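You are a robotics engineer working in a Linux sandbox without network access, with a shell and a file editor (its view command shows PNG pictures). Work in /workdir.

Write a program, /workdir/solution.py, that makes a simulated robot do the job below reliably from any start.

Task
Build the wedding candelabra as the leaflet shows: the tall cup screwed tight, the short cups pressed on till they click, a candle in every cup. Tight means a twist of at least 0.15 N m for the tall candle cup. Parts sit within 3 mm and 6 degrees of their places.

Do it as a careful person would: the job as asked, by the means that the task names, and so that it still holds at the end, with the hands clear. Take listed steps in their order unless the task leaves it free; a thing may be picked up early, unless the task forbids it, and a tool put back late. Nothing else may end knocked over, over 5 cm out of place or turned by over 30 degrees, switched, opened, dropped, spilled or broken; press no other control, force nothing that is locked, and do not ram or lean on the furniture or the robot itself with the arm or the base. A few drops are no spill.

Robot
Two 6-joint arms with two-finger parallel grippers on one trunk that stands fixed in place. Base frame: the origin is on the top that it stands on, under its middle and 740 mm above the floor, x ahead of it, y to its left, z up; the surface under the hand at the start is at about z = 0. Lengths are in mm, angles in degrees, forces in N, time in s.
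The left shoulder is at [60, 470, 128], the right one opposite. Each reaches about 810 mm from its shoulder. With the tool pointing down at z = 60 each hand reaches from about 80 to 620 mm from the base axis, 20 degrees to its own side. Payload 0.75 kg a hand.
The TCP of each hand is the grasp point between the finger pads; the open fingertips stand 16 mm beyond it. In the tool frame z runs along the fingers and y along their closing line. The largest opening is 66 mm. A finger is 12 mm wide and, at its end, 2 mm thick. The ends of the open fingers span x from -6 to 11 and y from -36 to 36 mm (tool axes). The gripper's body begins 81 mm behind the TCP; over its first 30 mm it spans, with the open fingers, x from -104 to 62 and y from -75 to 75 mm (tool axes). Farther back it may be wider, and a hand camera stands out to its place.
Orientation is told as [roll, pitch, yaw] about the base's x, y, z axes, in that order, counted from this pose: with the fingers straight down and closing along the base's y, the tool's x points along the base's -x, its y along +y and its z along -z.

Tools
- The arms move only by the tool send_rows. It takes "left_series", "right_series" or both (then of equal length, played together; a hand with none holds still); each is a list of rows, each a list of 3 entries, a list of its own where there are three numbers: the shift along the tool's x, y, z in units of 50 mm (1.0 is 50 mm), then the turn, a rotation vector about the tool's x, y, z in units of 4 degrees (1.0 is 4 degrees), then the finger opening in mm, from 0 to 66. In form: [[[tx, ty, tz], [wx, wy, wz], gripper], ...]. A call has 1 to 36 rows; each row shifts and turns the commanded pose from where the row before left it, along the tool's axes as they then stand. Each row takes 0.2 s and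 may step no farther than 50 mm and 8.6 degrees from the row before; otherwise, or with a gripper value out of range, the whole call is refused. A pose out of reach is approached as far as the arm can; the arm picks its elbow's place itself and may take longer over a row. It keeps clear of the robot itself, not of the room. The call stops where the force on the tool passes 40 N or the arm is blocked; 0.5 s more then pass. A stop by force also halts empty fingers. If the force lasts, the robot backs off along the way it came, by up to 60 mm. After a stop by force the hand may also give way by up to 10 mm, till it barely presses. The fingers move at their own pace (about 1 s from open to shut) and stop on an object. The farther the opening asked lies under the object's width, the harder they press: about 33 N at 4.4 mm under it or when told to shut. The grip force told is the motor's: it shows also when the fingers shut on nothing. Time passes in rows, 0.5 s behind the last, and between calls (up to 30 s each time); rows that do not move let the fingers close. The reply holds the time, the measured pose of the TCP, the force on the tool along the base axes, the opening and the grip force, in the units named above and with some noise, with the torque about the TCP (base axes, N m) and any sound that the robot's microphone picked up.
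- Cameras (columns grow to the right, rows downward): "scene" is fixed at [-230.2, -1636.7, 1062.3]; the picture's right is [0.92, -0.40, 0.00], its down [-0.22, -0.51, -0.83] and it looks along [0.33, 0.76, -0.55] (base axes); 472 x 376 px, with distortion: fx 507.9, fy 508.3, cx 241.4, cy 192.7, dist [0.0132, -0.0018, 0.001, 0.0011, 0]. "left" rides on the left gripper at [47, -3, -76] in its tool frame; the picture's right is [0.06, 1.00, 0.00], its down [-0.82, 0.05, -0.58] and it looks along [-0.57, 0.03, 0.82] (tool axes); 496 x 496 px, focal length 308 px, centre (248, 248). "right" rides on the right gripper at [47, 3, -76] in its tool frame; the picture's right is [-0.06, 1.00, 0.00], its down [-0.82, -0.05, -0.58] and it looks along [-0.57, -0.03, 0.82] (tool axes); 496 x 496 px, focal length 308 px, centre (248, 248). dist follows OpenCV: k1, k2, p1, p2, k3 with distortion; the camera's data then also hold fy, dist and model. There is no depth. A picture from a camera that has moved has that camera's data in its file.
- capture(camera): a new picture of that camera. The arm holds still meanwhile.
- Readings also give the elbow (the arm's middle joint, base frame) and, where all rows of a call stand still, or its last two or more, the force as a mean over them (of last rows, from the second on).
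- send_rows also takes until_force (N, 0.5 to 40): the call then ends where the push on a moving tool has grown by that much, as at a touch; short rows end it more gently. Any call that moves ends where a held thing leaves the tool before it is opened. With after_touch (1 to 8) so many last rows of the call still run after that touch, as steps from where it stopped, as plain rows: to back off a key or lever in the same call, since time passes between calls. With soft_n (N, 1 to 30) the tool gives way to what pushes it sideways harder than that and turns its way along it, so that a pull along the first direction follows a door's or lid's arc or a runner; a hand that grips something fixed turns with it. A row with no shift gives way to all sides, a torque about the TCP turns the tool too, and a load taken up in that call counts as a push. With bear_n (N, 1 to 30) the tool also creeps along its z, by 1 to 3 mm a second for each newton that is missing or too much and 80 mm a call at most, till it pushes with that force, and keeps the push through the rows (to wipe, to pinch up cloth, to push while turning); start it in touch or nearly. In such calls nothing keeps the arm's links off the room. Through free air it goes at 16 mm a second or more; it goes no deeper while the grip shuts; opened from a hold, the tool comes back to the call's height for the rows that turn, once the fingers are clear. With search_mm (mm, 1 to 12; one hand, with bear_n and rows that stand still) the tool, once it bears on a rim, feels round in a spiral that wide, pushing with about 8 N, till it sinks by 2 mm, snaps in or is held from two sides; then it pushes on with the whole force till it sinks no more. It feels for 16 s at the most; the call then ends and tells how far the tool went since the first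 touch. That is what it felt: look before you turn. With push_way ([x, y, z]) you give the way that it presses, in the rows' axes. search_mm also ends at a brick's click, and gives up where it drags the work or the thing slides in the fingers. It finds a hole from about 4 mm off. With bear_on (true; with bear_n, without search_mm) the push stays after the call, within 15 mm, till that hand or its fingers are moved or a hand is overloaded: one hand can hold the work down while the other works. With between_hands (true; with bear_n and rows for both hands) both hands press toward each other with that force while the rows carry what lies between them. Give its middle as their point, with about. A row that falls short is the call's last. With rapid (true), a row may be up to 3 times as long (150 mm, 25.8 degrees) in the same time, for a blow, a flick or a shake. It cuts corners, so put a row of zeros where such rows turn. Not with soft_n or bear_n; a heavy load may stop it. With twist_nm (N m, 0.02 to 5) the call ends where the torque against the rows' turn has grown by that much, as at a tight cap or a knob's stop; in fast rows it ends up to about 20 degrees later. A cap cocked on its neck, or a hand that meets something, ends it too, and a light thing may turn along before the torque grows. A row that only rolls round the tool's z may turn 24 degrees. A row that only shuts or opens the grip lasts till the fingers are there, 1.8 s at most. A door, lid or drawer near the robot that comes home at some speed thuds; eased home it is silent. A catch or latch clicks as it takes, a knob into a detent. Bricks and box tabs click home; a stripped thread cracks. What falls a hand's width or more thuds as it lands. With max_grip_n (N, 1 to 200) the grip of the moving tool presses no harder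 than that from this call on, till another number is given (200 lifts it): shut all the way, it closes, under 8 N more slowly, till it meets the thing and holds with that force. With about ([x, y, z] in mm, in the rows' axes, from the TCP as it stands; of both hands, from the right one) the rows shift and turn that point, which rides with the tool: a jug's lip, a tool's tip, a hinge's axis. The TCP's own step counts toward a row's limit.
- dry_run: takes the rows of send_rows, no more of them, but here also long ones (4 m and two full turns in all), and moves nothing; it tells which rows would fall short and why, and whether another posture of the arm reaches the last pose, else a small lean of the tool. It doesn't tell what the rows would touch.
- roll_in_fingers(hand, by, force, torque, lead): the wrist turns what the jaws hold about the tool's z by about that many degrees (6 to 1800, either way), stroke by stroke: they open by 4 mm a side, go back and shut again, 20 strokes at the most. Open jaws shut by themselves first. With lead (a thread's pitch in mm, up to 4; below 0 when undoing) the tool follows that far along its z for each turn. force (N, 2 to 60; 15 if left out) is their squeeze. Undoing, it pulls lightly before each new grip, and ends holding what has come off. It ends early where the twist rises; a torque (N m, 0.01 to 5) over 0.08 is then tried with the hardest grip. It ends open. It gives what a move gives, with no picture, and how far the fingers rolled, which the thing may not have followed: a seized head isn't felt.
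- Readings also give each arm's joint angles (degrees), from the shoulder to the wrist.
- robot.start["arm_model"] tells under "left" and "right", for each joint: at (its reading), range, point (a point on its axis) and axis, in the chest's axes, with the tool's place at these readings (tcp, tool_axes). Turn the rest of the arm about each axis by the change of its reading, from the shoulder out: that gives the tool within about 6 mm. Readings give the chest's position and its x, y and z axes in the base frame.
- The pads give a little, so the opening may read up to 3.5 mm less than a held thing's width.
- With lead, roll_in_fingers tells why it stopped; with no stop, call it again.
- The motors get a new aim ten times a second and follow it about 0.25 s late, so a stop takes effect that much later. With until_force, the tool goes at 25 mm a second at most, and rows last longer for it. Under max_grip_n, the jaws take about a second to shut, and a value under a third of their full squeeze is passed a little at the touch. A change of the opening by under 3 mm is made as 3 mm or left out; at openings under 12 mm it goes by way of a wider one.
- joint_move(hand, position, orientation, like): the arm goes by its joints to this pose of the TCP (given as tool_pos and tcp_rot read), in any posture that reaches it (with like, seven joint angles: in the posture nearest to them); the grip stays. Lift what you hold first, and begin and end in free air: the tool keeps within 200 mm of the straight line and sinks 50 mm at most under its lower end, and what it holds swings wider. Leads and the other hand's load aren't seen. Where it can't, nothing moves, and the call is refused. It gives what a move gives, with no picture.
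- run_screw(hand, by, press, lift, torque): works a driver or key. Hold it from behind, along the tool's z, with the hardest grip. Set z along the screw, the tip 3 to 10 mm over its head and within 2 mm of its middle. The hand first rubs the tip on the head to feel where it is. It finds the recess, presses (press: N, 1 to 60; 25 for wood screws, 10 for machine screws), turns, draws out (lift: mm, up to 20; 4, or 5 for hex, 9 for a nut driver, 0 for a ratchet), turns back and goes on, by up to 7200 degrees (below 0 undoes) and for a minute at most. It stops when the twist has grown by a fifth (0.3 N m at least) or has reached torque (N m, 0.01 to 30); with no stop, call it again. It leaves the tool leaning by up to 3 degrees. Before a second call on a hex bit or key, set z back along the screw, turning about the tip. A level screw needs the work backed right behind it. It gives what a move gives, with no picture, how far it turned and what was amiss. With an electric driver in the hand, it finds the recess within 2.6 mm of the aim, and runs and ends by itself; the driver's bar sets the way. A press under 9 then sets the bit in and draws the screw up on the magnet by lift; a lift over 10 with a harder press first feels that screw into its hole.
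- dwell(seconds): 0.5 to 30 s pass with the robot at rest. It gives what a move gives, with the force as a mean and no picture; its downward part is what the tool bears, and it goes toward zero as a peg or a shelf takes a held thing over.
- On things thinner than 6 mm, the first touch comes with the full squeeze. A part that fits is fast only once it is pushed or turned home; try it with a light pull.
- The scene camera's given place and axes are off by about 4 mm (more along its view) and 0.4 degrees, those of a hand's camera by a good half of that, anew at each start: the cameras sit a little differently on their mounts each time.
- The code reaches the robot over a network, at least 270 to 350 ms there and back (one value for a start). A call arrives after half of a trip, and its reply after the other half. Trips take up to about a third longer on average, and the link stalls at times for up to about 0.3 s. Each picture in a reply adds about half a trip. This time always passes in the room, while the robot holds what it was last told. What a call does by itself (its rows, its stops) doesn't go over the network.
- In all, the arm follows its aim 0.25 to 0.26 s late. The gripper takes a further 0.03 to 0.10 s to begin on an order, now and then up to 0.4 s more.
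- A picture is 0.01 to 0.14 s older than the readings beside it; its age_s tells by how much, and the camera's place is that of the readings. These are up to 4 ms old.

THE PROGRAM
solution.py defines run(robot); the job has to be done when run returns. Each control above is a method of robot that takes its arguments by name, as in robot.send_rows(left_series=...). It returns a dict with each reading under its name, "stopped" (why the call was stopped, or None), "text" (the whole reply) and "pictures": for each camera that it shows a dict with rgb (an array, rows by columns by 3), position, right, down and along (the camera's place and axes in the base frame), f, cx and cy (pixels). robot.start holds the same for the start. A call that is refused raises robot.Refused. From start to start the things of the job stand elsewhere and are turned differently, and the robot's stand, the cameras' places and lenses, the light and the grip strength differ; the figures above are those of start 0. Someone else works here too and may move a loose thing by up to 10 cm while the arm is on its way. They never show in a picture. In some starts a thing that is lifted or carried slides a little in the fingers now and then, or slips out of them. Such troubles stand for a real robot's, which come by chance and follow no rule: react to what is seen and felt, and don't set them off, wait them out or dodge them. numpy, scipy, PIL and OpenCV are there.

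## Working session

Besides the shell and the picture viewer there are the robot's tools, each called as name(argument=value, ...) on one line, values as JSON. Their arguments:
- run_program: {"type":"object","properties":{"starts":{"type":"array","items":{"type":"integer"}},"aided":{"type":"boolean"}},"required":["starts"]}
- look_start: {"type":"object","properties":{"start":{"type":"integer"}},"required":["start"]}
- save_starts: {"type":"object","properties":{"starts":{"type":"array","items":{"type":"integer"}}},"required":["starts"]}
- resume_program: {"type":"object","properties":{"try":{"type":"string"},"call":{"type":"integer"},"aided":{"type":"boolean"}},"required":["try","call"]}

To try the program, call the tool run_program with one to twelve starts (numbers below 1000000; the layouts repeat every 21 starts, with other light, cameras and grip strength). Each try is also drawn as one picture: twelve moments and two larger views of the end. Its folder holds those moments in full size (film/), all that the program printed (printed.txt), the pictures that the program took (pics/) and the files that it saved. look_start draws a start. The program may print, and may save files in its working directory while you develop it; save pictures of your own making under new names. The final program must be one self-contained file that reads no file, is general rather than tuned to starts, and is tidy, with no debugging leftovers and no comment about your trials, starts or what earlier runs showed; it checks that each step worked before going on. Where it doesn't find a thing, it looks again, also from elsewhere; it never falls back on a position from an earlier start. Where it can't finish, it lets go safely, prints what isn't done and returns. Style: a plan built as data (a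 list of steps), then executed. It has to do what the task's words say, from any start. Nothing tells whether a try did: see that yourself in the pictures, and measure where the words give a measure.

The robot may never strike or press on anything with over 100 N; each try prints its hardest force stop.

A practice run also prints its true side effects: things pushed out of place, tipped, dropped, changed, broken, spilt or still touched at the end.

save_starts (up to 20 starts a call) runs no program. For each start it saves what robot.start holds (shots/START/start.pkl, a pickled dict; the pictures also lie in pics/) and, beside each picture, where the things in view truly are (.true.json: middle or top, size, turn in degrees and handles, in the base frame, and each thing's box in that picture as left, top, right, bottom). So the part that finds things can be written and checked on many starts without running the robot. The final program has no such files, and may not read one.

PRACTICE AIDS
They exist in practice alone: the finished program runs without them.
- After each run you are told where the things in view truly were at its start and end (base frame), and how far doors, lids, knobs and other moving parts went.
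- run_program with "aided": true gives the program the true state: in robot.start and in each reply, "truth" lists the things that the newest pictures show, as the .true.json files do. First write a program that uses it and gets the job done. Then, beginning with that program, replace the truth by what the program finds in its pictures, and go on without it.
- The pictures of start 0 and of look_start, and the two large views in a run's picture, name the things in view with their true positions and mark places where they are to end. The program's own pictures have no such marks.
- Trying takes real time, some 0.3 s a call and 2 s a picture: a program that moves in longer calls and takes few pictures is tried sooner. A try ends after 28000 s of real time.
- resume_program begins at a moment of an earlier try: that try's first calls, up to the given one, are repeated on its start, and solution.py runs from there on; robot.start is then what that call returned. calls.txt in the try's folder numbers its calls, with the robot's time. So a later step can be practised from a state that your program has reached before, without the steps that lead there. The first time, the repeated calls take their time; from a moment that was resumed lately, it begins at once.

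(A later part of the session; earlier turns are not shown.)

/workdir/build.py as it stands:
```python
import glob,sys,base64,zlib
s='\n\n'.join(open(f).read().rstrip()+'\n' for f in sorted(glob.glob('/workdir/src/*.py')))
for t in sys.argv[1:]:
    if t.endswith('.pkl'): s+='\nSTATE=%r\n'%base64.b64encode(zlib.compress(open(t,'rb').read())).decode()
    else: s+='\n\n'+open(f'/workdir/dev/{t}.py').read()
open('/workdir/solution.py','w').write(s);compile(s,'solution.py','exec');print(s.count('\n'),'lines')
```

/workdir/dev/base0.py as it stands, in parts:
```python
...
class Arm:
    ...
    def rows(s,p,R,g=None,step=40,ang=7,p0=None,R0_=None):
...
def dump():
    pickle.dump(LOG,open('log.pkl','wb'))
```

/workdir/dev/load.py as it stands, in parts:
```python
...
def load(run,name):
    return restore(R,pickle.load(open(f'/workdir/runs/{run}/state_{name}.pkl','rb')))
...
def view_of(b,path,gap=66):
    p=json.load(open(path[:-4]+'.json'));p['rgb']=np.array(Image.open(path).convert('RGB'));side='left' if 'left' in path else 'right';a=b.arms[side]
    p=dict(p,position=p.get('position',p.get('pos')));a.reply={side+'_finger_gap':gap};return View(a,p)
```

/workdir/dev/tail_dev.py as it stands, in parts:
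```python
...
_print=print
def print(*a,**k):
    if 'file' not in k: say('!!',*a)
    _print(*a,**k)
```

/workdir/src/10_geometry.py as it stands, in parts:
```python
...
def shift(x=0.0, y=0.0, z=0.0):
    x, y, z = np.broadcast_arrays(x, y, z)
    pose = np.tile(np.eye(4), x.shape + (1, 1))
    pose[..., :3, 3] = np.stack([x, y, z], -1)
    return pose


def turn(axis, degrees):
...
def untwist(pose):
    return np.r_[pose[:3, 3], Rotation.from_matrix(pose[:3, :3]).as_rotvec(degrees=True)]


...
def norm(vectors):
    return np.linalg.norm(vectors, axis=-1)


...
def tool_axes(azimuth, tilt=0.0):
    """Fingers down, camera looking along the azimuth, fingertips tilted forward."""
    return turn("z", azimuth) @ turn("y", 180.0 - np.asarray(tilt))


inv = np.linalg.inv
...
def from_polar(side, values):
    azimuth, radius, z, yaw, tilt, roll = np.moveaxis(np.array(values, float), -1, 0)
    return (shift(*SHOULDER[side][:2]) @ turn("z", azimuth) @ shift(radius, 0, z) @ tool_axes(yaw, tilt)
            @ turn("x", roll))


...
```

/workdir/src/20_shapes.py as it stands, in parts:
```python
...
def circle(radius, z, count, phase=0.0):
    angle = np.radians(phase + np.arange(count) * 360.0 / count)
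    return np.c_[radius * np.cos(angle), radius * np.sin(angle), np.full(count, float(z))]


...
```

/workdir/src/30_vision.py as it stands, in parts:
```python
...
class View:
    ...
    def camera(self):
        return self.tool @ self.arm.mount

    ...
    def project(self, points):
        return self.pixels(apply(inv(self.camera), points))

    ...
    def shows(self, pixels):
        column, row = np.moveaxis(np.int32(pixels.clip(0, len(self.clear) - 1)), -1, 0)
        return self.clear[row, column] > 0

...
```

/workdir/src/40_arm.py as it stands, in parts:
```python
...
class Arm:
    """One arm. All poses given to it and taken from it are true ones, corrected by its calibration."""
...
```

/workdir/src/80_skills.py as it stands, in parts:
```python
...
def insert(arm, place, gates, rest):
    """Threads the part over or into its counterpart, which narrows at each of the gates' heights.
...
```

```bash
cd /workdir; cat src/30_vision.py src/50_calibration.py
```

```text
# ---------------------------------------------------------------- pictures

TABLE_LOW, TABLE_HIGH = np.array([-20.0, -800.0]), np.array([660.0, 300.0])


def mount_of(side):
    """The hand camera's pose in the tool frame, as it is meant to be."""
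    sign = 1 if side == "right" else -1
    pose = shift(47.0, 2.8 * sign, -75.7)
    axes = [[-0.0599 * sign, -0.8166, -0.574], [0.9982, -0.049 * sign, -0.0344 * sign], [0.0, -0.5751, 0.8181]]
    pose[:3, :3] = Rotation.from_matrix(axes).as_matrix()
    return pose


def finger_outline(gap, sign):
    """Corners of a finger as the hand camera sees it: outer edge, two tip corners, inner edge."""
    corners = np.array([[14.06, 16.14, -15], [8.64, 0.07, 16], [-1.51, -0.12, 15.31], [-18.2, 4.58, -30]])
    return (corners + [0, gap / 2, 0]) * [1, sign, 1]


def ramp(values, low, high):
    return np.clip((values - low) / (high - low), 0, 1)


def likeness(colour, rgb):
    """How much pixels look like one of the named colours, from 0 to 1."""
    red, green, blue = np.moveaxis(np.log(rgb / 225 + 0.03), -1, 0)
    warm, yellow = red - green, green - blue
    if colour == "brass":
        return ramp(yellow - 0.6 * warm, 0.17, 0.33) * ramp(warm, -0.12, -0.04)
    if colour == "white":
        return ramp(yellow, 0.1, 0.05) * ramp(green, -0.9, -0.6) * ramp(warm, 0.2, 0.12)
    if colour == "pink":
        return ramp(warm - yellow, 0.4, 0.7) * ramp(warm, 0.25, 0.4)
    if colour == "green":
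        return ramp(warm, -0.05, -0.13)
    if colour == "wax":
        return ramp(yellow - warm, 0.03, 0.1) * ramp(yellow, 0.33, 0.26) * ramp(warm, 0.15, 0.11) * ramp(warm, -0.05, 0.0)
    return ramp(abs(warm - 0.11), 0.11, 0.07) * ramp(abs(yellow - 0.15), 0.16, 0.12) * ramp(green, -1.5, -1.2)


class View:
    """One picture of a hand camera, with the joint readings that go with it."""

    def __init__(self, arm, picture):
        self.arm, self.gap, self.focal = arm, arm.gap, picture["f"]
        self.centre = np.array([picture["cx"], picture["cy"]]) - 0.5
        self.joints = inverse(arm.side, arm.camera_bias @ camera_pose(picture) @ inv(mount_of(arm.side)))
        self.image = cv2.GaussianBlur(picture["rgb"], (0, 0), 0.6)
        self.clear = np.zeros(self.image.shape[:2], np.uint8)
        self.clear[3:-3, 3:-3] = 1
        for sign in (-1, 1):
            outer, near, far, inner = self.pixels(apply(inv(arm.mount), finger_outline(self.gap, sign)))
            side = self.centre[0] + sign * 400
            corners = [near + (outer - near) * 9, near, far, far + (inner - far) * 9, (side, 900)]
            cv2.fillPoly(self.clear, [np.int32(corners)], 0)
            cv2.fillPoly(self.clear, [np.int32([far + (0, 18), (side, 225), (side, 900)])], 0)
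        self.clear = cv2.erode(self.clear, np.ones((7, 7)))

    @property
    def tool(self):
        return self.arm.true_pose(self.joints)

    @property
    def camera(self):
        return self.tool @ self.arm.mount

    def pixels(self, points):
        """Projects points that are given in the camera's frame."""
        return points[..., :2] / np.maximum(points[..., 2:], 1.0) * self.focal + self.centre

    def project(self, points):
        return self.pixels(apply(inv(self.camera), points))

    def sample(self, pixels, image=None):
        image = self.image if image is None else image
        return cv2.remap(image, np.float32(pixels.clip(-9, 999)), None, cv2.INTER_LINEAR).astype(np.float32)

    def shows(self, pixels):
        column, row = np.moveaxis(np.int32(pixels.clip(0, len(self.clear) - 1)), -1, 0)
        return self.clear[row, column] > 0

    def cover(self, shape, pose):
        """Leaves out the part of the picture that a thing in the fingers takes up."""
        for x, y, radius, top in shape.bulk:
            rims = np.vstack([circle(radius + 1, z, 24) + (x, y, 0) for z in (0, top)])
            pixels = self.project(apply(pose, rims))
            cv2.fillConvexPoly(self.clear, cv2.convexHull(np.int32(pixels.clip(-2000, 2000))), 0)


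def camera_pose(picture):
    pose = shift(*picture["position"])
    pose[:3, :3] = Rotation.from_matrix(np.c_[picture["right"], picture["down"], picture["along"]]).as_matrix()
    return pose


class Edges:
    """Points on a model's edges in one view, with the picture's edges found across each of them."""

    def __init__(self, view, pose, points, ways, span, pale=False):
        self.view, self.points, self.span = view, points, span
        self.to_camera = inv(view.camera) @ pose
        self.pixels = view.pixels(apply(self.to_camera, points))
        along = view.pixels(apply(self.to_camera, points + 0.1 * ways)) - self.pixels
        along /= norm(along)[:, None] + 1e-9
        self.normals = along[:, ::-1] * [-1, 1]
        self.steps = np.arange(-span - 1, span + 1.1, 0.5)
        across = self.pixels[:, None] + self.normals[:, None] * self.steps[:, None]
        profile = np.mean([view.sample(across + along[:, None] * s) for s in (-1.2, 0, 1.2)], 0)
        change = profile[:, 2:] - profile[:, :-2]
        slope = np.maximum(-change[..., 2], 0) if pale else norm(change) / 1.4
        left, middle, right = slope[:, :-2], slope[:, 1:-1], slope[:, 2:]
        peak = (middle > left) & (middle >= right) & (middle > 3.5)
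        self.offsets = self.steps[2:-2] + 0.25 * (left - right) / np.minimum(left - 2 * middle + right, -1e-6) * peak
        self.strength = peak * middle / (middle + (25 if pale else 12))

    def moved(self, motion):
        """How far across the edges the points move in the picture, for a motion in the model's frame."""
        return ((self.view.pixels(apply(self.to_camera @ motion, self.points)) - self.pixels) * self.normals).sum(1)

    def nearest(self, expected, window):
        """The offset and the strength of the best edge near the expected offset, for each point."""
        merit = self.strength * np.exp(-0.5 * ((self.offsets - np.reshape(expected, (-1, 1))) / window) ** 2)
        rows, best = np.arange(len(merit)), merit.argmax(1)
        return self.offsets[rows, best], merit[rows, best]


def edges_of(view, shape, pose, span, others=()):
    """The edges of a part that a view should show; others are the things that may hide them."""
    eye = view.camera[:3, 3]
    points, ways = shape.edges(apply(inv(pose), eye))
    seen = view.shows(view.project(apply(pose, points)))
    for other in others:
        if seen.any():
            into = inv(other.pose)
            seen[seen] = ~other.shape.hides(apply(into @ pose, points[seen]), apply(into, eye))
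    if seen.sum() < np.clip(0.2 * len(seen), 10, 30):
        return None
    return Edges(view, pose, points[seen], ways[seen], span, pale=shape is SLAB)


def fit(shape, pose, views, spread, others=(), pivot=np.eye(4)):
    """Moves a part's pose till its edges match the views.

    It moves by about the spread: along the axes of the pivot, a pose in the part's frame, and about them.
    Returns the pose, and from 0 to 1 how well the edges are borne out.
    """
    def motion(values):
        return pivot @ twist(values) @ inv(pivot)

    spread = np.maximum(np.array(spread, float), 1e-3)
    start, random, quality = pose, np.random.default_rng(0), 0.0
    for narrowing in (1.0, 0.3, 0.0):
        found = []
        for view in views:
            scale = view.focal / norm(view.camera[:3, 3] - pose[:3, 3])
            span = np.ceil(3 + narrowing * scale * 2 * (spread[:3].max() + spread[3:].max()))
            found.append(edges_of(view, shape, pose, min(span, 40), others))
        found = [edges for edges in found if edges]
        if not found:
            return pose, 0.0
        slopes = [np.transpose([edges.moved(motion(step)) / 0.01 for step in 0.01 * np.eye(6)]) for edges in found]
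        gone, best = untwist(inv(start @ pivot) @ pose @ pivot), np.zeros(6)
        for share in (1.0, 0.4, 0.15) if narrowing else ():
            trials = np.vstack([best, best + random.normal(size=(500, 6)) * spread * narrowing * share])
            merit = -0.006 * (((trials + gone) / spread) ** 2).sum(1) * sum(len(s) for s in slopes)
            for edges, slope in zip(found, slopes):
                blur = 1.4 + 0.12 * edges.span * share
                field = ndimage.gaussian_filter1d(ndimage.maximum_filter1d(edges.strength, 3), blur) * blur
                index = np.int32((trials @ slope.T + edges.span) * 2 + 0.5).clip(0, field.shape[1] - 1)
                merit += field[np.arange(len(slope)), index].sum(1)
            best = trials[merit.argmax()]
        slope = np.vstack(slopes)
        for window in (2.0, 1.5, 1.0, 0.8):
            offset, merit = np.hstack([edges.nearest(s @ best, window) for edges, s in zip(found, slopes)])
            weight = merit / (1 + (offset - slope @ best) ** 2)
            best = np.linalg.solve(slope.T @ (slope * weight[:, None]) + np.diag(spread ** -2.0),
                                   slope.T @ (weight * offset) - gone / spread ** 2)
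        pose, quality = pose @ motion(best), float(np.mean(merit > 0.25))
    return pose, quality


def nearest_views(views, shape, pose, most=6):
    ends = apply(pose, [[0, 0, 0], [0, 0, shape.height]])
    shown = [view for view in views if view.shows(view.project(ends)).all()]
    return sorted(shown, key=lambda view: norm(view.camera[:3, 3] - ends[0]))[:most]


class Mosaic:
    """The colours that several views show over a stretch of the table, at any height."""
    CELL = 3.0

    def __init__(self, views, low, high):
        self.views, self.layers = views, {}
        self.grid = np.stack(np.meshgrid(*(np.arange(a, b, self.CELL) for a, b in zip(low, high)), indexing="ij"), -1)

    def layer(self, colour, z):
        if (colour, z) not in self.layers:
            points = np.dstack([self.grid, np.full(self.grid.shape[:2], z)])
            total, count = np.zeros((2,) + points.shape[:2], np.float32)
            for view in self.views:
                pixels = view.project(points)
                weight = view.shows(pixels) * ramp(-norm(points - view.camera[:3, 3]), -750, -350)
                total += weight * likeness(colour, view.sample(pixels))
                count += weight
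            self.layers[colour, z] = total / (count + 0.05)
        return self.layers[colour, z]

    def spot(self, shape, most, base=0.0, least=0.3):
        """The likeliest poses of a part that stands at the height base, going by its colours."""
        yaws = np.arange(0, shape.period or 1, 4.0)
        scores = np.zeros((len(yaws),) + self.grid.shape[:2], np.float32)
        for score, yaw in zip(scores, yaws):
            for colour, points, weight in shape.marks:
                layer = self.layer(colour, base + points[0, 2])
                for x, y, _ in apply(turn("z", yaw), points) / self.CELL:
                    move = np.float32([[1, 0, -y], [0, 1, -x]])
                    score += weight / len(points) * cv2.warpAffine(layer, move, layer.shape[::-1])
        score = cv2.GaussianBlur(scores.max(0), (0, 0), 1.0)
        peaks = np.argwhere((score == ndimage.maximum_filter(score, 9)) & (score > least))
        peaks = sorted(peaks, key=lambda peak: -score[tuple(peak)])[:most]
        return [(shift(*self.grid[i, j], base) @ turn("z", yaws[scores[:, i, j].argmax()]), float(score[i, j]))
                for i, j in peaks]


def stereo_points(first, second):
    """Points on textured surfaces, from two views taken side by side."""
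    def grey(view):
        return cv2.cvtColor(view.image, cv2.COLOR_RGB2GRAY).astype(np.float32)[::2, ::2]

    def mean(image):
        return cv2.blur(image, (5, 5))

    a, b = grey(first), grey(second)
    lens = np.array([[first.focal / 2, 0, first.centre[0] / 2], [0, first.focal / 2, first.centre[1] / 2], [0, 0, 1]])
    step = inv(second.camera) @ first.camera
    spread_a = mean(a * a) - mean(a) ** 2
    nearness = np.linspace(1 / 1500, 1 / 100, 110)
    match = np.zeros((len(nearness),) + a.shape, np.float32)
    for layer, near in zip(match, nearness):
        plane = lens @ (step[:3, :3] + np.outer(step[:3, 3], [0, 0, near])) @ inv(lens)
        warped, clear = (cv2.warpPerspective(image, plane, a.shape, flags=cv2.INTER_LINEAR | cv2.WARP_INVERSE_MAP)
                         for image in (b, second.clear[::2, ::2].astype(np.float32)))
        layer[:] = ((mean(a * warped) - mean(a) * mean(warped)) * (mean(clear) > 0.99)
                    / np.sqrt((spread_a + 2) * (mean(warped * warped) - mean(warped) ** 2 + 2)))
    best, index = match.max(0), match.argmax(0)
    rival = np.where(abs(np.arange(len(nearness))[:, None, None] - index) > 3, match, -1).max(0)
    good = (best > 0.88) & (best - rival > 0.12) & (mean(first.clear[::2, ::2].astype(np.float32)) > 0.99)
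    labels = np.where(good, index + 9, 0).astype(np.int16)
    cv2.filterSpeckles(labels, 0, 25, 2)
    rows, columns = np.nonzero(labels)
    rays = np.c_[columns, rows, np.ones(len(rows))] @ inv(lens).T
    points = rays / nearness[index[rows, columns], None]
    return apply(first.camera, points[points[:, 2] > 130])
# ---------------------------------------------------------------- calibration

@dataclass
class Sighting:
    """Edge points of a landmark (of the fingers, where there is none) and where a view shows them."""
    view: View
    landmark: Thing
    points: np.ndarray
    pixels: np.ndarray
    normals: np.ndarray


def sighting_from(edges, landmark, expected=0.0):
    offset, merit = edges.nearest(expected, 1.0)
    good = merit > 0.25
    return Sighting(edges.view, landmark, edges.points[good],
                    (edges.pixels + edges.normals * offset[:, None])[good], edges.normals[good])


def sight_landmark(view, landmark, guess, spread):
    if norm(view.camera[:3, 3] - guess[:3, 3]) > 620:
        return None
    pose, quality = fit(landmark.shape, guess, [view], spread)
    edges = edges_of(view, landmark.shape, pose, 3)
    return sighting_from(edges, landmark) if edges and quality > (0.75 if landmark.shape is SLAB else 0.55) else None


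def sight_fingers(view):
    points, ways = [], []
    for sign in (-1, 1):
        corners = finger_outline(view.gap, sign)
        for a, b in zip(corners, corners[1:]):
            points.append(a + np.outer(np.linspace(0.15, 0.85, 6), b - a))
            ways.append(np.tile(sign * (a - b) / norm(b - a), (6, 1)))
    points, ways = np.vstack(points), np.vstack(ways)
    edges = Edges(view, view.tool, points, ways, 30, pale=True)
    slope = np.transpose([edges.moved(twist(step)) for step in np.eye(6)[:3]])
    trials = np.array(list(product(np.arange(-6, 6.1, 0.5), repeat=3))) * [1, 1, 1.4]
    index = np.int32((trials @ slope.T + edges.span) * 2 + 0.5).clip(0, edges.strength.shape[1] - 1)
    merit = ndimage.gaussian_filter1d(edges.strength, 2.5)[np.arange(len(slope)), index].sum(1)
    return sighting_from(edges, None, slope @ trials[merit.argmax()])


def adjust(sightings, noises):
    """Fits the arms' errors and the landmarks' places to the sightings; returns the typical miss in pixels."""
    views = list(dict.fromkeys(s.view for s in sightings))
    arms = list(dict.fromkeys(view.arm for view in views))
    landmarks = list(dict.fromkeys(s.landmark for s in sightings if s.landmark))
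    counts = [len(s.points) for s in sightings]
    points, pixels, normals = (np.vstack([getattr(s, name) for s in sightings]) for name in ("points", "pixels", "normals"))
    which_view = np.array([views.index(s.view) for s in sightings])
    which_landmark = np.array([landmarks.index(s.landmark) if s.landmark else -1 for s in sightings])
    focal = np.repeat([s.view.focal for s in sightings], counts)[:, None]
    pixels = pixels - np.repeat([s.view.centre for s in sightings], counts, 0)
    joints, size = np.array([view.joints for view in views]), len(Arm.ERROR_SPREAD)

    def residuals(x):
        tools, cameras = np.zeros((2, len(views), 4, 4))
        for i, arm in enumerate(arms):
            arm.errors = x[i * size:(i + 1) * size]
            own = [view.arm is arm for view in views]
            tools[own] = arm.true_pose(joints[own])
            cameras[own] = tools[own] @ arm.mount
        for landmark, (u, v, yaw) in zip(landmarks, x[len(arms) * size:].reshape(-1, 3)):
            landmark.pose = shift(u, v) @ turn("z", yaw)
        frames = np.where((which_landmark < 0)[:, None, None], tools[which_view],
                          np.array([landmark.pose for landmark in landmarks])[which_landmark])
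        into = np.repeat(inv(cameras)[which_view] @ frames, counts, 0)
        seen = np.einsum("nij,nj->ni", into[:, :3, :3], points) + into[:, :3, 3]
        return ((seen[:, :2] / seen[:, 2:] * focal - pixels) * normals).sum(1)

    places = np.ravel([(*landmark.xy, yaw_of(landmark.pose)) for landmark in landmarks])
    x = np.r_[np.hstack([arm.errors for arm in arms]), places]
    spread = np.hstack([Arm.ERROR_SPREAD] * len(arms) + [(99, 99, 99 if t.shape.period else 1e-3) for t in landmarks])
    for noise in noises:
        x = least_squares(residuals, x, spread, noise, 2, np.r_[np.zeros(len(arms) * size), places])
    return float(np.median(abs(residuals(x))))


def calibrate(views, plinth):
    """Finds both arms' errors from all that the views show of the plinth and the dishes."""
    own = [[view for view in views if view.arm is arm] for arm in dict.fromkeys(view.arm for view in views)]
    fingers = [sight_fingers(view) for some in own for view in some[::4]]
    sightings = []
    for view in views:
        for guess, _ in Mosaic([view], plinth.xy - 170, plinth.xy + 170).spot(SLAB, 1, least=0.45):
            sightings.append(sight_landmark(view, plinth, squared(guess, plinth.pose), (2, 2, 10, 3, 3, 2)))
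    sightings = [s for s in sightings if s]
    if len(sightings) < 4:
        raise Trouble("the plinth is not seen clearly enough")
    adjust(sightings + fingers, (10, 3, 1, 0.4))
    landmarks = [plinth]
    for some in own:
        for pose, _ in Mosaic(some, TABLE_LOW, TABLE_HIGH).spot(DISH, 8, least=0.4):
            new = all(norm(pose[:2, 3] - mark.xy) > (85 if mark is plinth else 40) for mark in landmarks)
            if new and sum(fit(DISH, pose, [view], (4, 4, 0, 0, 0, 0))[1] > 0.6 for view in some) >= 2:
                landmarks.append(Thing(DISH, pose))
    for spread in (4, 1.5):
        sightings = [sight_landmark(view, mark, mark.pose, (spread, spread, spread / 3, 0.2, 0.2, 0.5 * (mark is plinth)))
                     for view in views for mark in landmarks]
        miss = adjust([s for s in sightings if s] + fingers, (1, 0.4))
    if miss > 0.6:
        raise Trouble("the pictures do not agree with one another")
```

```bash
cd /workdir; cat dev/load.py dev/tail_dev.py dev/tail_all.py dev/tail_pre.py dev/dig.py dev/sub.py
```

```text
import sys,pickle,glob,numpy as np
src='\n\n'.join(open(f).read() for f in sorted(glob.glob('/workdir/src/*.py')))+open('/workdir/dev/tail_dev.py').read()
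exec(compile(src,'sol','exec'),globals())
say=lambda *a:None
class R: start={}
def load(run,name):
    return restore(R,pickle.load(open(f'/workdir/runs/{run}/state_{name}.pkl','rb')))
def why(b,thing,tilts=None,sides=('right',)):
    sh=thing.shape
    for side in sides:
      a=b.arms[side]
      for (g,c) in grips_on(sh,tilts or TILTS[sh]):
        P=thing.pose@spins_of(sh)@g;ok=a.reaches(P)&a.reaches(shift(z=lift_for(sh))@P);f=a.clears_foot(P)
        rm=b.room(a,P,opening_for(sh),b.standing(thing));cl=b.clutter;b.clutter=None;r2=b.room(a,P,opening_for(sh),b.standing(thing));b.clutter=cl
        sp=np.degrees(a.joints_for(P)[:,5])
        _print(side,'tilt %.0f'%polar(side,P[0])[4],' '.join('%.0f:%s%.0f/%.0f'%(sp[i],'' if f[i] else 'F',rm[i],r2[i]) for i in np.argsort(sp) if ok[i] and abs(sp[i])<115))
def plot(b,name):
    H=(b.clutter.distances<0).sum(2)*5;im=cv2.applyColorMap(np.uint8(np.clip(H,0,255)),cv2.COLORMAP_JET);im[H==0]=40
    im=cv2.resize(im,None,fx=4,fy=4,interpolation=cv2.INTER_NEAREST);px=lambda x,y:(int((y+900)*.8),int((x+250)*.8))
    for s in b.spots: cv2.circle(im,px(*s),1,(0,160,0),-1)
    for t in b.things:
        for x,y,r,h in t.bulk: cv2.circle(im,px(x,y),int(r*.8),(255,255,255),1)
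    for x,y,r,h in ROBOT_BULK: cv2.circle(im,px(x,y),int(r*.8),(0,0,255),1)
    cv2.imwrite(name,im[140:,60:1080][::-1,::-1])
import json
from PIL import Image
def view_of(b,path,gap=66):
    p=json.load(open(path[:-4]+'.json'));p['rgb']=np.array(Image.open(path).convert('RGB'));side='left' if 'left' in path else 'right';a=b.arms[side]
    p=dict(p,position=p.get('position',p.get('pos')));a.reply={side+'_finger_gap':gap};return View(a,p)
# ---- development harness
import pickle,time,os,traceback,base64,zlib
np.set_printoptions(suppress=True,precision=1,linewidth=220,floatmode='fixed')
class DEV: calls=0;raw=[];log=None;n=0;truth=None;quiet=True;views=[]
def say(*a):
    if DEV.log is None: DEV.log=open('log.txt','w')
    print(*a,file=DEV.log,flush=True)
class Spy:
    def __init__(s,robot): s._r=robot;s.start=robot.start;s.Refused=robot.Refused;DEV.truth=robot.start.get('truth')
    def __getattr__(s,name):
        def f(**k):
            r=getattr(s._r,name)(**k);DEV.calls+=1
            if r.get('truth'): DEV.truth=r['truth']
            return r
        return f
SKIP=('left_','right_','chest','clock','right joints allow','left joints allow');_call=Arm.call
def call(self,control,**k):
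    t=_call(self,control,**k);r=self.reply;s=self.side
    DEV.raw.append((DEV.calls,s,control,self.command.copy(),self.goal.copy(),{a[len(s)+1:]:b for a,b in r.items() if a.startswith(s)},r['clock'],self.held and self.held.shape.name,self.heading.copy()))
    extra={a:b for a,b in k.items() if 'series' not in a and control!='joint_move'};n=len(k.get(s+'_series',[]))
    odd=control not in('send_rows','joint_move') or r['stopped'] or any(not l.startswith(SKIP) for l in t.split('\n') if l.strip()) and control=='send_rows' 
    if not DEV.quiet or odd:
        pt=self.held.pose[:3,3] if self.held else MIDDLE;az=turn('z',-np.degrees(self.joints[0]))
        say(f'#{DEV.calls} {s[0]} n{n} at',apply(self.pose,pt),'miss',apply(az,self.miss(pt)),'F',apply(az,r[s+'_contact_force']),'S%.1f'%self.support,'gap',self.gap,('q6 %.1f cmd %.1f Mz %.2f'%(np.degrees(self.joints[5]),np.degrees(inverse(s,self.command)[5]),r[s+'_moment'][2]) if abs(r[s+'_moment'][2])>.2 or 'twist_nm' in k else ''),extra or '',('\n     '+' '.join(l for l in t.split('\n') if not l.startswith(SKIP))[:420]) if odd else '')
    return t
Arm.call=call
_fit=fit
def fit(shape,pose,views,spread,others=(),pivot=np.eye(4)):
    p,q=_fit(shape,pose,views,spread,others,pivot)
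    if not DEV.quiet and views:
        DEV.n+=1;say(f'   fit{DEV.n} {shape.name} q{q:.2f} d',untwist(inv(pose@pivot)@p@pivot),'at',p[:3,3],f'lean {lean_of(p):.1f} yaw {yaw_of(p):.1f}')
        ims=[]
        for v in views[:3]:
            im=cv2.resize(v.image,None,fx=2,fy=2,interpolation=cv2.INTER_CUBIC)
            P,_=shape.edges(apply(inv(p),v.camera[:3,3]));u=v.project(apply(p,P))
            if not len(u): continue
            for (x,y),o in zip((u+.5)*2-.5,v.shows(u)):
                if 0<=x<990 and 0<=y<990: im[int(y+.5),int(x+.5)]=(0,255,255) if o else (255,0,0)
            u=u.clip(0,495);h=int(np.clip(np.ptp(u,axis=0).max()*.6+15,50,248));x,y=np.int32(np.clip((u.min(0)+u.max(0))/2,h,496-h))*2
            ims.append(cv2.resize(im[y-2*h:y+2*h,x-2*h:x+2*h],(400,400),interpolation=cv2.INTER_AREA))
        if ims: cv2.imwrite(f'fit{DEV.n:03d}.jpg',np.hstack(ims)[...,::-1],[1,92])
        DEV.views.append((DEV.n,shape.name,pose,p,q,[(v.arm.side,v.joints,v.gap,getattr(v,'number',None)) for v in views],spread,pivot))
    return p,q
_look=Arm.look
def look(self):
    v=_look(self);v.number=DEV.calls
    if not DEV.quiet and DEV.truth:
        p=self.pose[:2,3];T=sorted(DEV.truth,key=lambda t:norm(np.array(t['centre'][:2])-p))[:3]
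        say(f'#{DEV.calls} look',*[(t['name'][-10:],t['centre'],t['yaw'],t['tilt']) for t in T])
    return v
Arm.look=look
NAMES={s.name:s for s in(SLAB,RACK,*PARTS)}
def state_of(b,**more):
    return dict(calls=DEV.calls,arms={k:dict({n:getattr(a,n) for n in a.__dict__ if n not in('robot','reply','held','side')},held=a.held and b.things.index(a.held)) for k,a in b.arms.items()},
        things=[(t.shape.name,t.pose,t.placed) for t in b.things],P=np.float16(b.clutter.points),mounted={PLAN.index(s):b.things.index(t) for s,t in b.mounted.items()},spots=b.spots,**more)
def save(b,name,**more):
    pickle.dump(state_of(b,**more),open(f'state_{name}.pkl','wb'));say(f'== state {name} at call {DEV.calls}')
def restore(robot,d):
    b=Bench.__new__(Bench);b.things=[Thing(NAMES[n],p,f) for n,p,f in d['things']];b.plinth=b.things[0];b.spots=d['spots'];b.arms={};b.lost=[]
    for k,v in d['arms'].items():
        a=b.arms[k]=Arm.__new__(Arm);a.clicked=False;a.failed=[];a.__dict__.update(v,robot=robot,side=k,reply=robot.start);a.held=v['held'] and b.things[v['held']]
    b.clutter=Clutter(np.float64(d['P']),[]);b.mounted={PLAN[i]:b.things[j] for i,j in d['mounted'].items()}
    DEV.calls=d['calls'];return b
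def begin(robot):
    robot=Spy(robot)
    if 'STATE' in globals(): b=restore(robot,pickle.loads(zlib.decompress(base64.b64decode(STATE))))
    else:
        b=Bench(robot);t=time.process_time();b.survey();say('survey',[sum(t.shape is s for t in b.things) for s in PARTS],'cpu %.0f'%(time.process_time()-t),'clock',b.arms['left'].reply['clock']);save(b,'survey')
    DEV.quiet=False;return b
def finish(): pickle.dump((DEV.raw,DEV.views),open('raw.pkl','wb'))
def wrap_fn(name,fmt):
    f=globals()[name]
    def g(*a,**k):
        say('>>',name,fmt(*a,**k) if fmt else '');return f(*a,**k)
    g.__name__=name;globals()[name]=g
wrap_fn('take',lambda b,m:f"{m.thing.shape.name} {m.arm.side} {m.thing.pose[:3,3]} {polar(m.arm.side,m.thing.pose@m.spin@m.grip)} -> {polar(m.arm.side,m.place@m.grip)} cost {m.cost:.1f}")
wrap_fn('insert',lambda a,p,g,r:f"{a.held.shape.name} {p[:3,3]} held {untwist(a.held.pose@tool_axes(0))}")
wrap_fn('let_go',lambda a,p:f"{a.held.shape.name} at {p[:3,3]} off {(a.pose@a.held.pose)[:3,3]-p[:3,3]}")
for n in('set_down','back_off','press_home','sight_seat','screw_tight','confirm','put_aside'): wrap_fn(n,None)
for s in PLAN:
    if s.fasten: s.fasten=globals()[s.fasten.__name__]
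_print=print
def print(*a,**k):
    if 'file' not in k: say('!!',*a)
    _print(*a,**k)
_carry,_run,_survey=carry_out,run,Bench.survey
def carry_out(b,step):
    i=PLAN.index(step)
    if step in b.mounted or i>=LAST: return
    say('STEP',i,step.name,'clock',max(a.reply['clock'] for a in b.arms.values()));_carry(b,step);save(b,str(i))
def run(robot):
    global Bench
    try:
        b=begin(robot);b.survey=lambda:None;keep=Bench;Bench=lambda r:b
        _run(robot)
    except Exception as e: say(traceback.format_exc());_print('EXC',repr(e))
    finish()
LAST=99
def carry_out(b,step):
    i=PLAN.index(step)
    if i<9: return
    if i>11: raise RuntimeError('stop')
    try: mount(b,step)
    except Trouble as t: print(t);raise RuntimeError('stop')
import sys,glob,re,os
for d in sorted(glob.glob(f'/workdir/runs/{sys.argv[1]}_start*'),key=lambda s:int(s.split('start')[1])):
    f=d+'/log.txt'
    if not os.path.exists(f): print(d,'no log');continue
    L=open(f).read().split('\n');st=[l for l in L if l.startswith('== state')]
    print('--',os.path.basename(d),[l for l in L if l.startswith('survey')][:1],st[-1:] ,'takes',sum(l.startswith('>> take') for l in L))
    last=None
    for i,l in enumerate(L):
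        if l.startswith('!!') or re.match(r'\w*(Error|Trouble|Refused)',l.split('.')[-1] if ':' in l and l.startswith(('solution','__main__')) else l) or ('heard' in l and 'snap' not in l):
            if l!=last: print('   ',i+1,l.strip()[:200])
            last=l
def sub(f,a,b):
    import glob
    f=glob.glob(f'/workdir/src/{f}*')[0] if f[0].isdigit() else '/workdir/'+f
    s=open(f).read();assert s.count(a)==1,(f,s.count(a),a);open(f,'w').write(s.replace(a,b))
def func(f,name,new):
    "replace a def (top-level or method) by new text"
    import glob,re
    f=glob.glob(f'/workdir/src/{f}*')[0];L=open(f).read().split('\n')
    i=[k for k,l in enumerate(L) if re.match(rf'\s*(def|class) {name}\b',l)];assert len(i)==1,(name,i);i=i[0];ind=len(L[i])-len(L[i].lstrip());j=i+1
    while j<len(L) and (not L[j].strip() or len(L[j])-len(L[j].lstrip())>ind): j+=1
    while not L[j-1].strip(): j-=1
    if not new.strip():
        while j<len(L) and not L[j].strip(): j+=1
    open(f,'w').write('\n'.join(L[:i]+(new.strip('\n').split('\n') if new.strip() else [])+L[j:]))
```

```bash
cd /workdir; ls runs/023_start14 | head -20; ls runs/023_start14/pics | wc -l; ls runs/023_start14/pics | head -70 | tr '\n' ' '; ls shots | tr '\n' ' '
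```

```text
calls.txt
film
film.png
fit001.jpg
fit002.jpg
fit003.jpg
fit004.jpg
fit005.jpg
fit006.jpg
fit007.jpg
fit008.jpg
fit009.jpg
fit010.jpg
fit011.jpg
fit012.jpg
fit013.jpg
fit014.jpg
fit015.jpg
fit016.jpg
fit017.jpg
304
000_left.json 000_left.png 000_right.json 000_right.png 000_scene.json 000_scene.png 008_right.json 008_right.png 010_right.json 010_right.png 013_right.json 013_right.png 015_right.json 015_right.png 018_right.json 018_right.png 020_right.json 020_right.png 023_right.json 023_right.png 025_right.json 025_right.png 027_right.json 027_right.png 030_right.json 030_right.png 033_right.json 033_right.png 035_right.json 035_right.png 038_right.json 038_right.png 040_right.json 040_right.png 043_right.json 043_right.png 045_right.json 045_right.png 048_right.json 048_right.png 050_right.json 050_right.png 053_right.json 053_right.png 055_right.json 055_right.png 058_right.json 058_right.png 060_right.json 060_right.png 063_right.json 063_right.png 065_right.json 065_right.png 068_right.json 068_right.png 070_right.json 070_right.png 073_right.json 073_right.png 075_right.json 075_right.png 079_left.json 079_left.png 081_left.json 081_left.png 084_left.json 084_left.png 086_left.json 086_left.png 0 1 10 11 12 13 14 15 16 17 18 19 2 3 4 5 6 7 8 9 # NOTES (dev)
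```

View /workdir/start0/pics/000_scene.png

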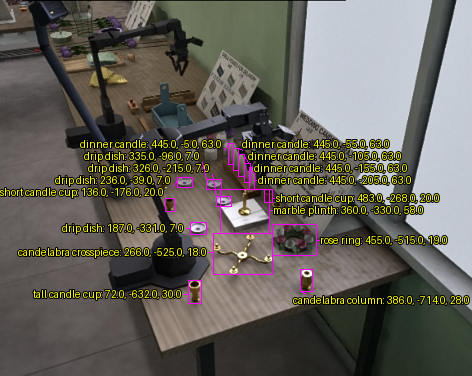

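```bash
cd /workdir; cat > dev/trunk.py <<'E'
import sys;sys.path.insert(0,'/workdir/dev')
from load import *
from load import _print
run=sys.argv[1];pt=np.array(eval(sys.argv[2]),float);half=float(sys.argv[3])
b=load(run,'survey')
res=[]
for f in sorted(glob.glob(f'/workdir/runs/{run}/pics/*_[lr]*.png')):
    p=json.load(open(f[:-4]+'.json'));pos=np.array(p.get('position',p.get('pos')));al=np.array(p['along'])
    d=pt-pos;c=d@al/norm(d)
    if c>0.8: res.append((norm(d),f))
res.sort();ims=[];seen=[]
for d,f in res:
    v=view_of(b,f);c=v.camera[:3,3]
    if any(norm(c-s)<70 for s in seen): continue
    u=v.project(pt[None])
    if not v.shows(u)[0]: continue
    seen.append(c);im=cv2.resize(np.array(Image.open(f).convert('RGB')),None,fx=2,fy=2,interpolation=cv2.INTER_CUBIC)
    im=np.uint8(255*(im/255)**0.55)
    for x,y,r,h in eval(sys.argv[4]):
        for z in (h,):
            for q in v.project(circle(r,z,60)+(x,y,0)): cv2.circle(im,tuple(np.int32((q+.5)*2)),1,(255,0,0),-1)
    h=int(min(half*v.focal/d*2,496));x,y=np.int32(np.clip(u[0]*2,h,992-h))
    ims.append(cv2.resize(im[y-h:y+h,x-h:x+h],(500,500),interpolation=cv2.INTER_AREA));_print(f[-14:],c)
    if len(ims)==6: break
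while len(ims)<6: ims.append(np.zeros((500,500,3),np.uint8))
cv2.imwrite('/workdir/view/t.png',np.vstack([np.hstack(ims[:3]),np.hstack(ims[3:])])[...,::-1])
E
python3 dev/trunk.py 023_start14 "(0,0,50)" 130 "[(0,0,45,0),(0,0,45,35),(0,0,20,150)]"
```

```text
s/093_left.png [138.5  77.8 345.8]
/030_right.png [ 129.1 -116.4  340.3]
/658_right.png [241.6 -90.0 278.0]
s/123_left.png [-75.2 250.7 286.4]
s/128_left.png [223.1 123.2 299.8]
s/088_left.png [ 87.3 201.5 346.9]
```

View /workdir/view/t.png

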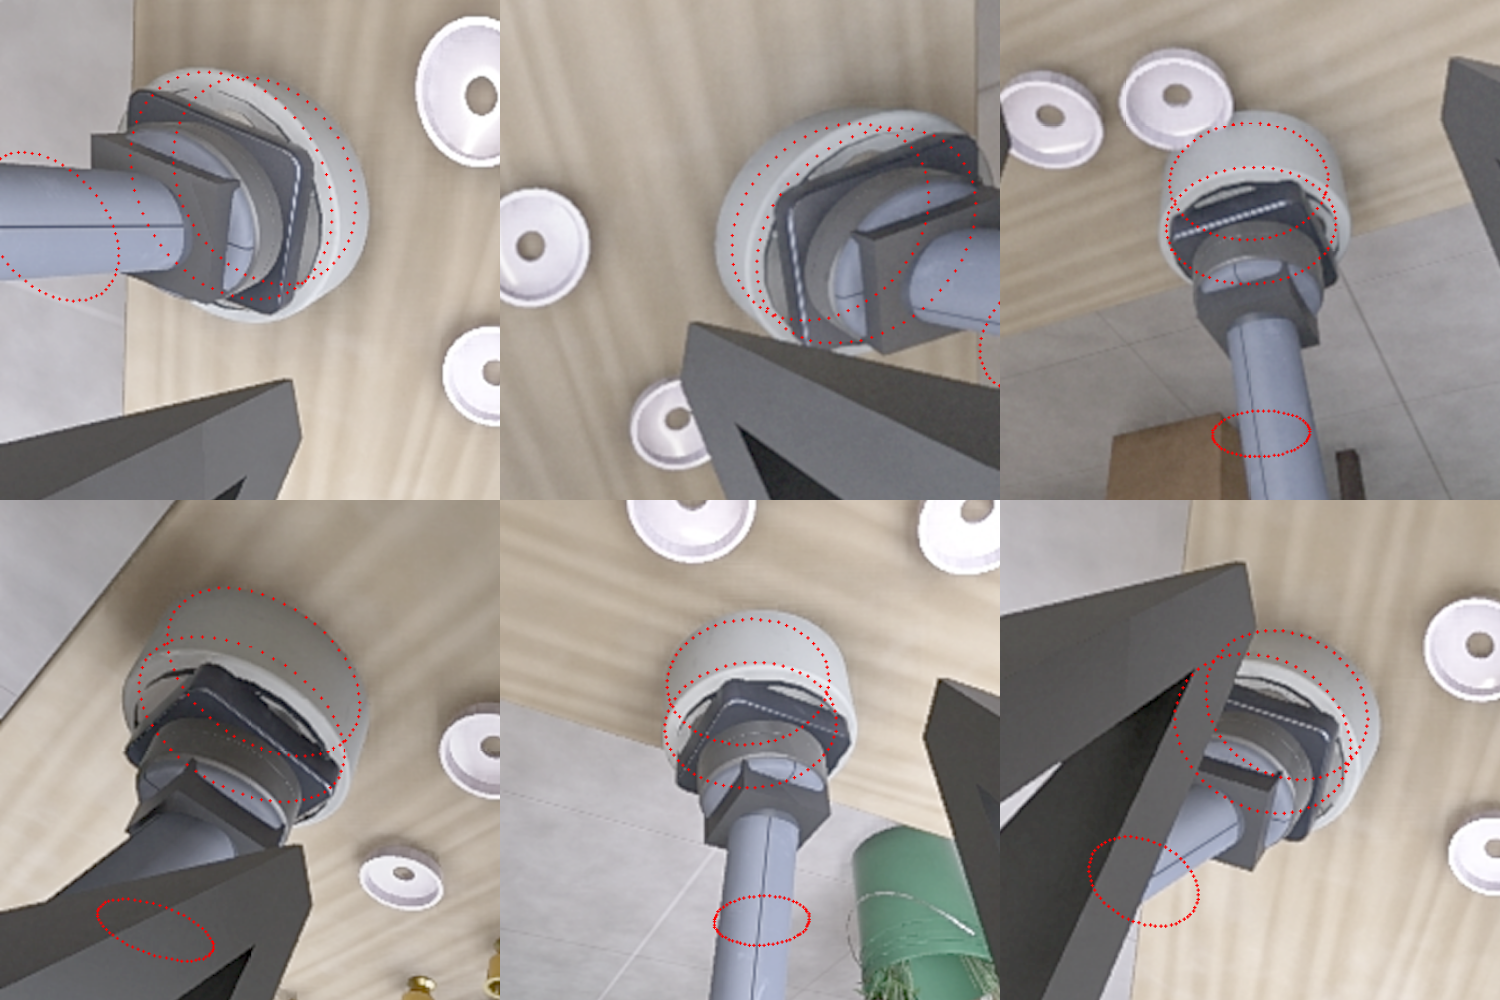

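```bash
cd /workdir; sed -i 's/if c>0.8:/if c>0.72:/' dev/trunk.py; python3 dev/trunk.py 023_start17 "(160,-470,10)" 150 "[(60,-470,105,22),(60,-470,105,0),(60,-470,62,60)]"; grep -n "column" runs/023_start17/log.txt | head; python3 - <<'E'
import json
for t in json.load(open('/workdir/shots/17/pics/000_scene.true.json')): print(t if not isinstance(t,dict) else (t['name'],t.get('centre'),t.get('size')))
E
```

```text
/016_right.png [ 282.2 -548.2  350.0]
/018_right.png [ 278.7 -387.9  350.5]
s/138_left.png [242.6  76.9 323.1]
s/094_left.png [145.1  82.6 344.1]
s/108_left.png [233.5 149.6 306.1]
s/140_left.png [293.9 189.0 314.5]
91:STEP 1 column clock 319.3
96:#191 look ('candle cup', [325.0, -518.0, 30.0], -113.0, 0) ('bra column', [191.0, -476.0, 28.0], 98.0, 0) ('crosspiece', [235.0, -310.0, 18.0], -71.0, 0)
109:#202 look ('candle cup', [410.0, -417.0, 65.0], -93.0, 0) ('crosspiece', [235.0, -310.0, 18.0], -71.0, 0) ('bra column', [191.0, -476.0, 28.0], 98.0, 0)
125:!! column: no hand can bring a column to its place
137:!! column: no hand can bring a column to its place
149:!! column: no hand can bring a column to its place
161:!! column: no hand can bring a column to its place
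173:!! column: no hand can bring a column to its place
185:!! column: no hand can bring a column to its place
197:!! column: no hand can bring a column to its place
time_s
things
```

View /workdir/view/t.png

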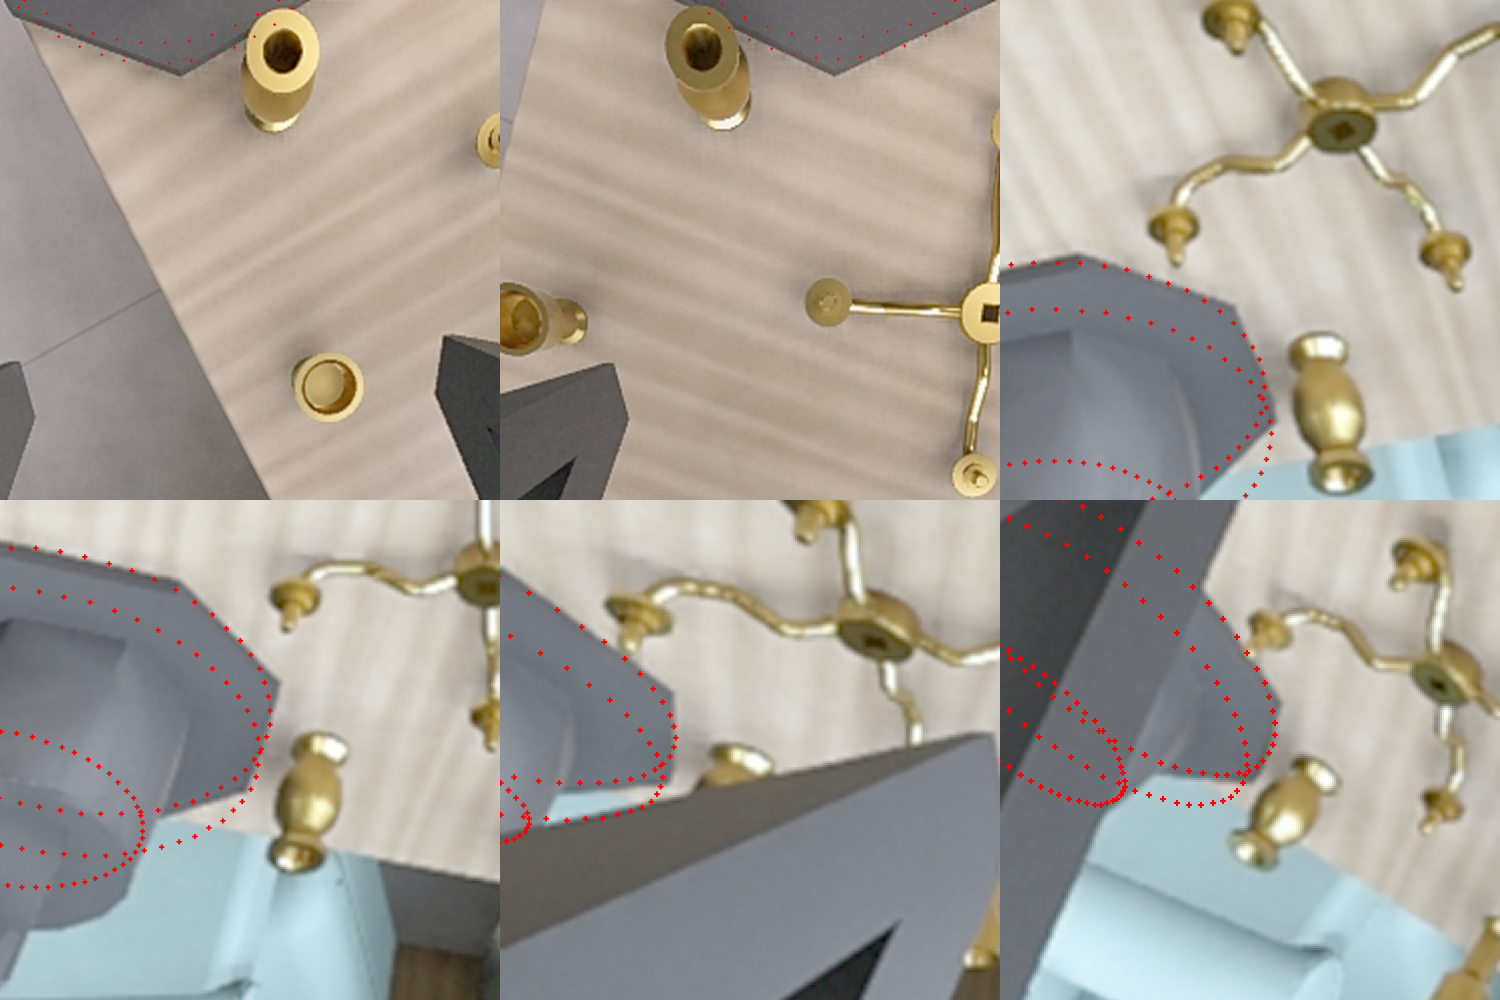

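```bash
cd /workdir; cat dev/tail_dry.py; ls runs | head -30 | tr '\n' ' '; for d in runs/02[01]_start7; do head -c 2500 $d/printed.txt; done
```

```text
import pickle
def run(robot):
    a=Arm(robot,'right');out=[]
    for z in(18,50):
      for az in(0,50,100,-60):
        for tilt in(0,15,30,42):
          for yaw in(0,45,90,-90):
            cmd=a.command;rows=[]
            for r in range(290,110,-10):
                P=from_polar('right',(az,r,z,yaw,tilt,0));s=untwist(inv(cmd)@P);rows.append([(s[:3]/50).tolist(),(s[3:]/4).tolist(),66]);cmd=P
            try: t=robot.dry_run(right_series=rows)['text']
            except robot.Refused as e: t='REF'+str(e)
            out.append((z,az,tilt,yaw,t))
    pickle.dump(out,open('dry.pkl','wb'))
002_start1 003_start0 004_start0 004_start4 004_start8 005_start4 006_start4 007_start17 007_start2 007_start4 008_start0 008_start1 008_start11 008_start13 008_start16 008_start18 008_start3 009_start1 009_start16 010_start0 010_start1 011_start0 011_start1 011_start2 011_start3 011_start5 012_start0 012_start1 013_start0 013_start1 
```

```bash
cd /workdir; f=$(ls runs/*/dry.pkl); echo $f; python3 - <<'E'
import pickle,glob
o=pickle.load(open(glob.glob('/workdir/runs/*/dry.pkl')[0],'rb'))
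for x in o[:3]+o[4:5]: print(x[:4],x[4][:500])
E
cat > dev/tail_dry2.py <<'E'
import pickle
def run(robot):
    a=Arm(robot,'right');out=[]
    def go(tag,poses):
        cmd=a.command;rows=[]
        for P in poses:
            s=untwist(inv(cmd)@P);rows.append([(s[:3]/50).tolist(),(s[3:]/4).tolist(),66]);cmd=P
        try: t=robot.dry_run(right_series=rows)['text']
        except robot.Refused as e: t='REF'+str(e)
        out.append((tag,t))
    for z in(16,36):
      for az in(0,70):
        for tilt in(0,-8,-15,-25):
          for yaw in(0,20,45,90,-45):
            go(('foot',z,az,tilt,yaw),[from_polar('right',(az,r,z,yaw,tilt,0)) for r in range(230,85,-5)])
    for z in (18,):
      for az in(-80,-45,0,20):
        for rel in (180,150,120,90,60):
          for tilt in(0,15,30,42):
            go(('post',z,az,rel,tilt),[turn('z',az)@shift(r,0,z)@tool_axes(rel,tilt) for r in range(200,55,-5)])
    pickle.dump(out,open('dry.pkl','wb'))
E
python3 build.py tail_dry2
```

```text
runs/018_start0/dry.pkl
(18, 0, 0, 0) right hand would fall short: row 17, 18 (row 17: the arm would meet the robot's body; short by 7.0 mm and 0.0 degrees; no clear posture reaches the last pose from here; it does with the tool turned by [-21.0, 21.0, 0.0] degrees about the base axes)
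(18, 0, 0, 45) right hand would fall short: row 14, 15, 16, 17, 18 (row 14: the arm would meet the robot's body; short by 12.0 mm and 0.0 degrees; no clear posture reaches the last pose from here)
(18, 0, 0, 90) right hand would fall short: row 14, 15, 16, 17, 18 (row 14: the arm would meet the robot's body; short by 11.0 mm and 0.0 degrees; no clear posture reaches the last pose from here)
(18, 0, 15, 0) right hand would fall short: row 12, 13, 14, 15, 16, 17, 18 (row 12: the arm would meet the robot's body; short by 12.0 mm and 0.0 degrees; no clear posture reaches the last pose from here)
1751 lines
```

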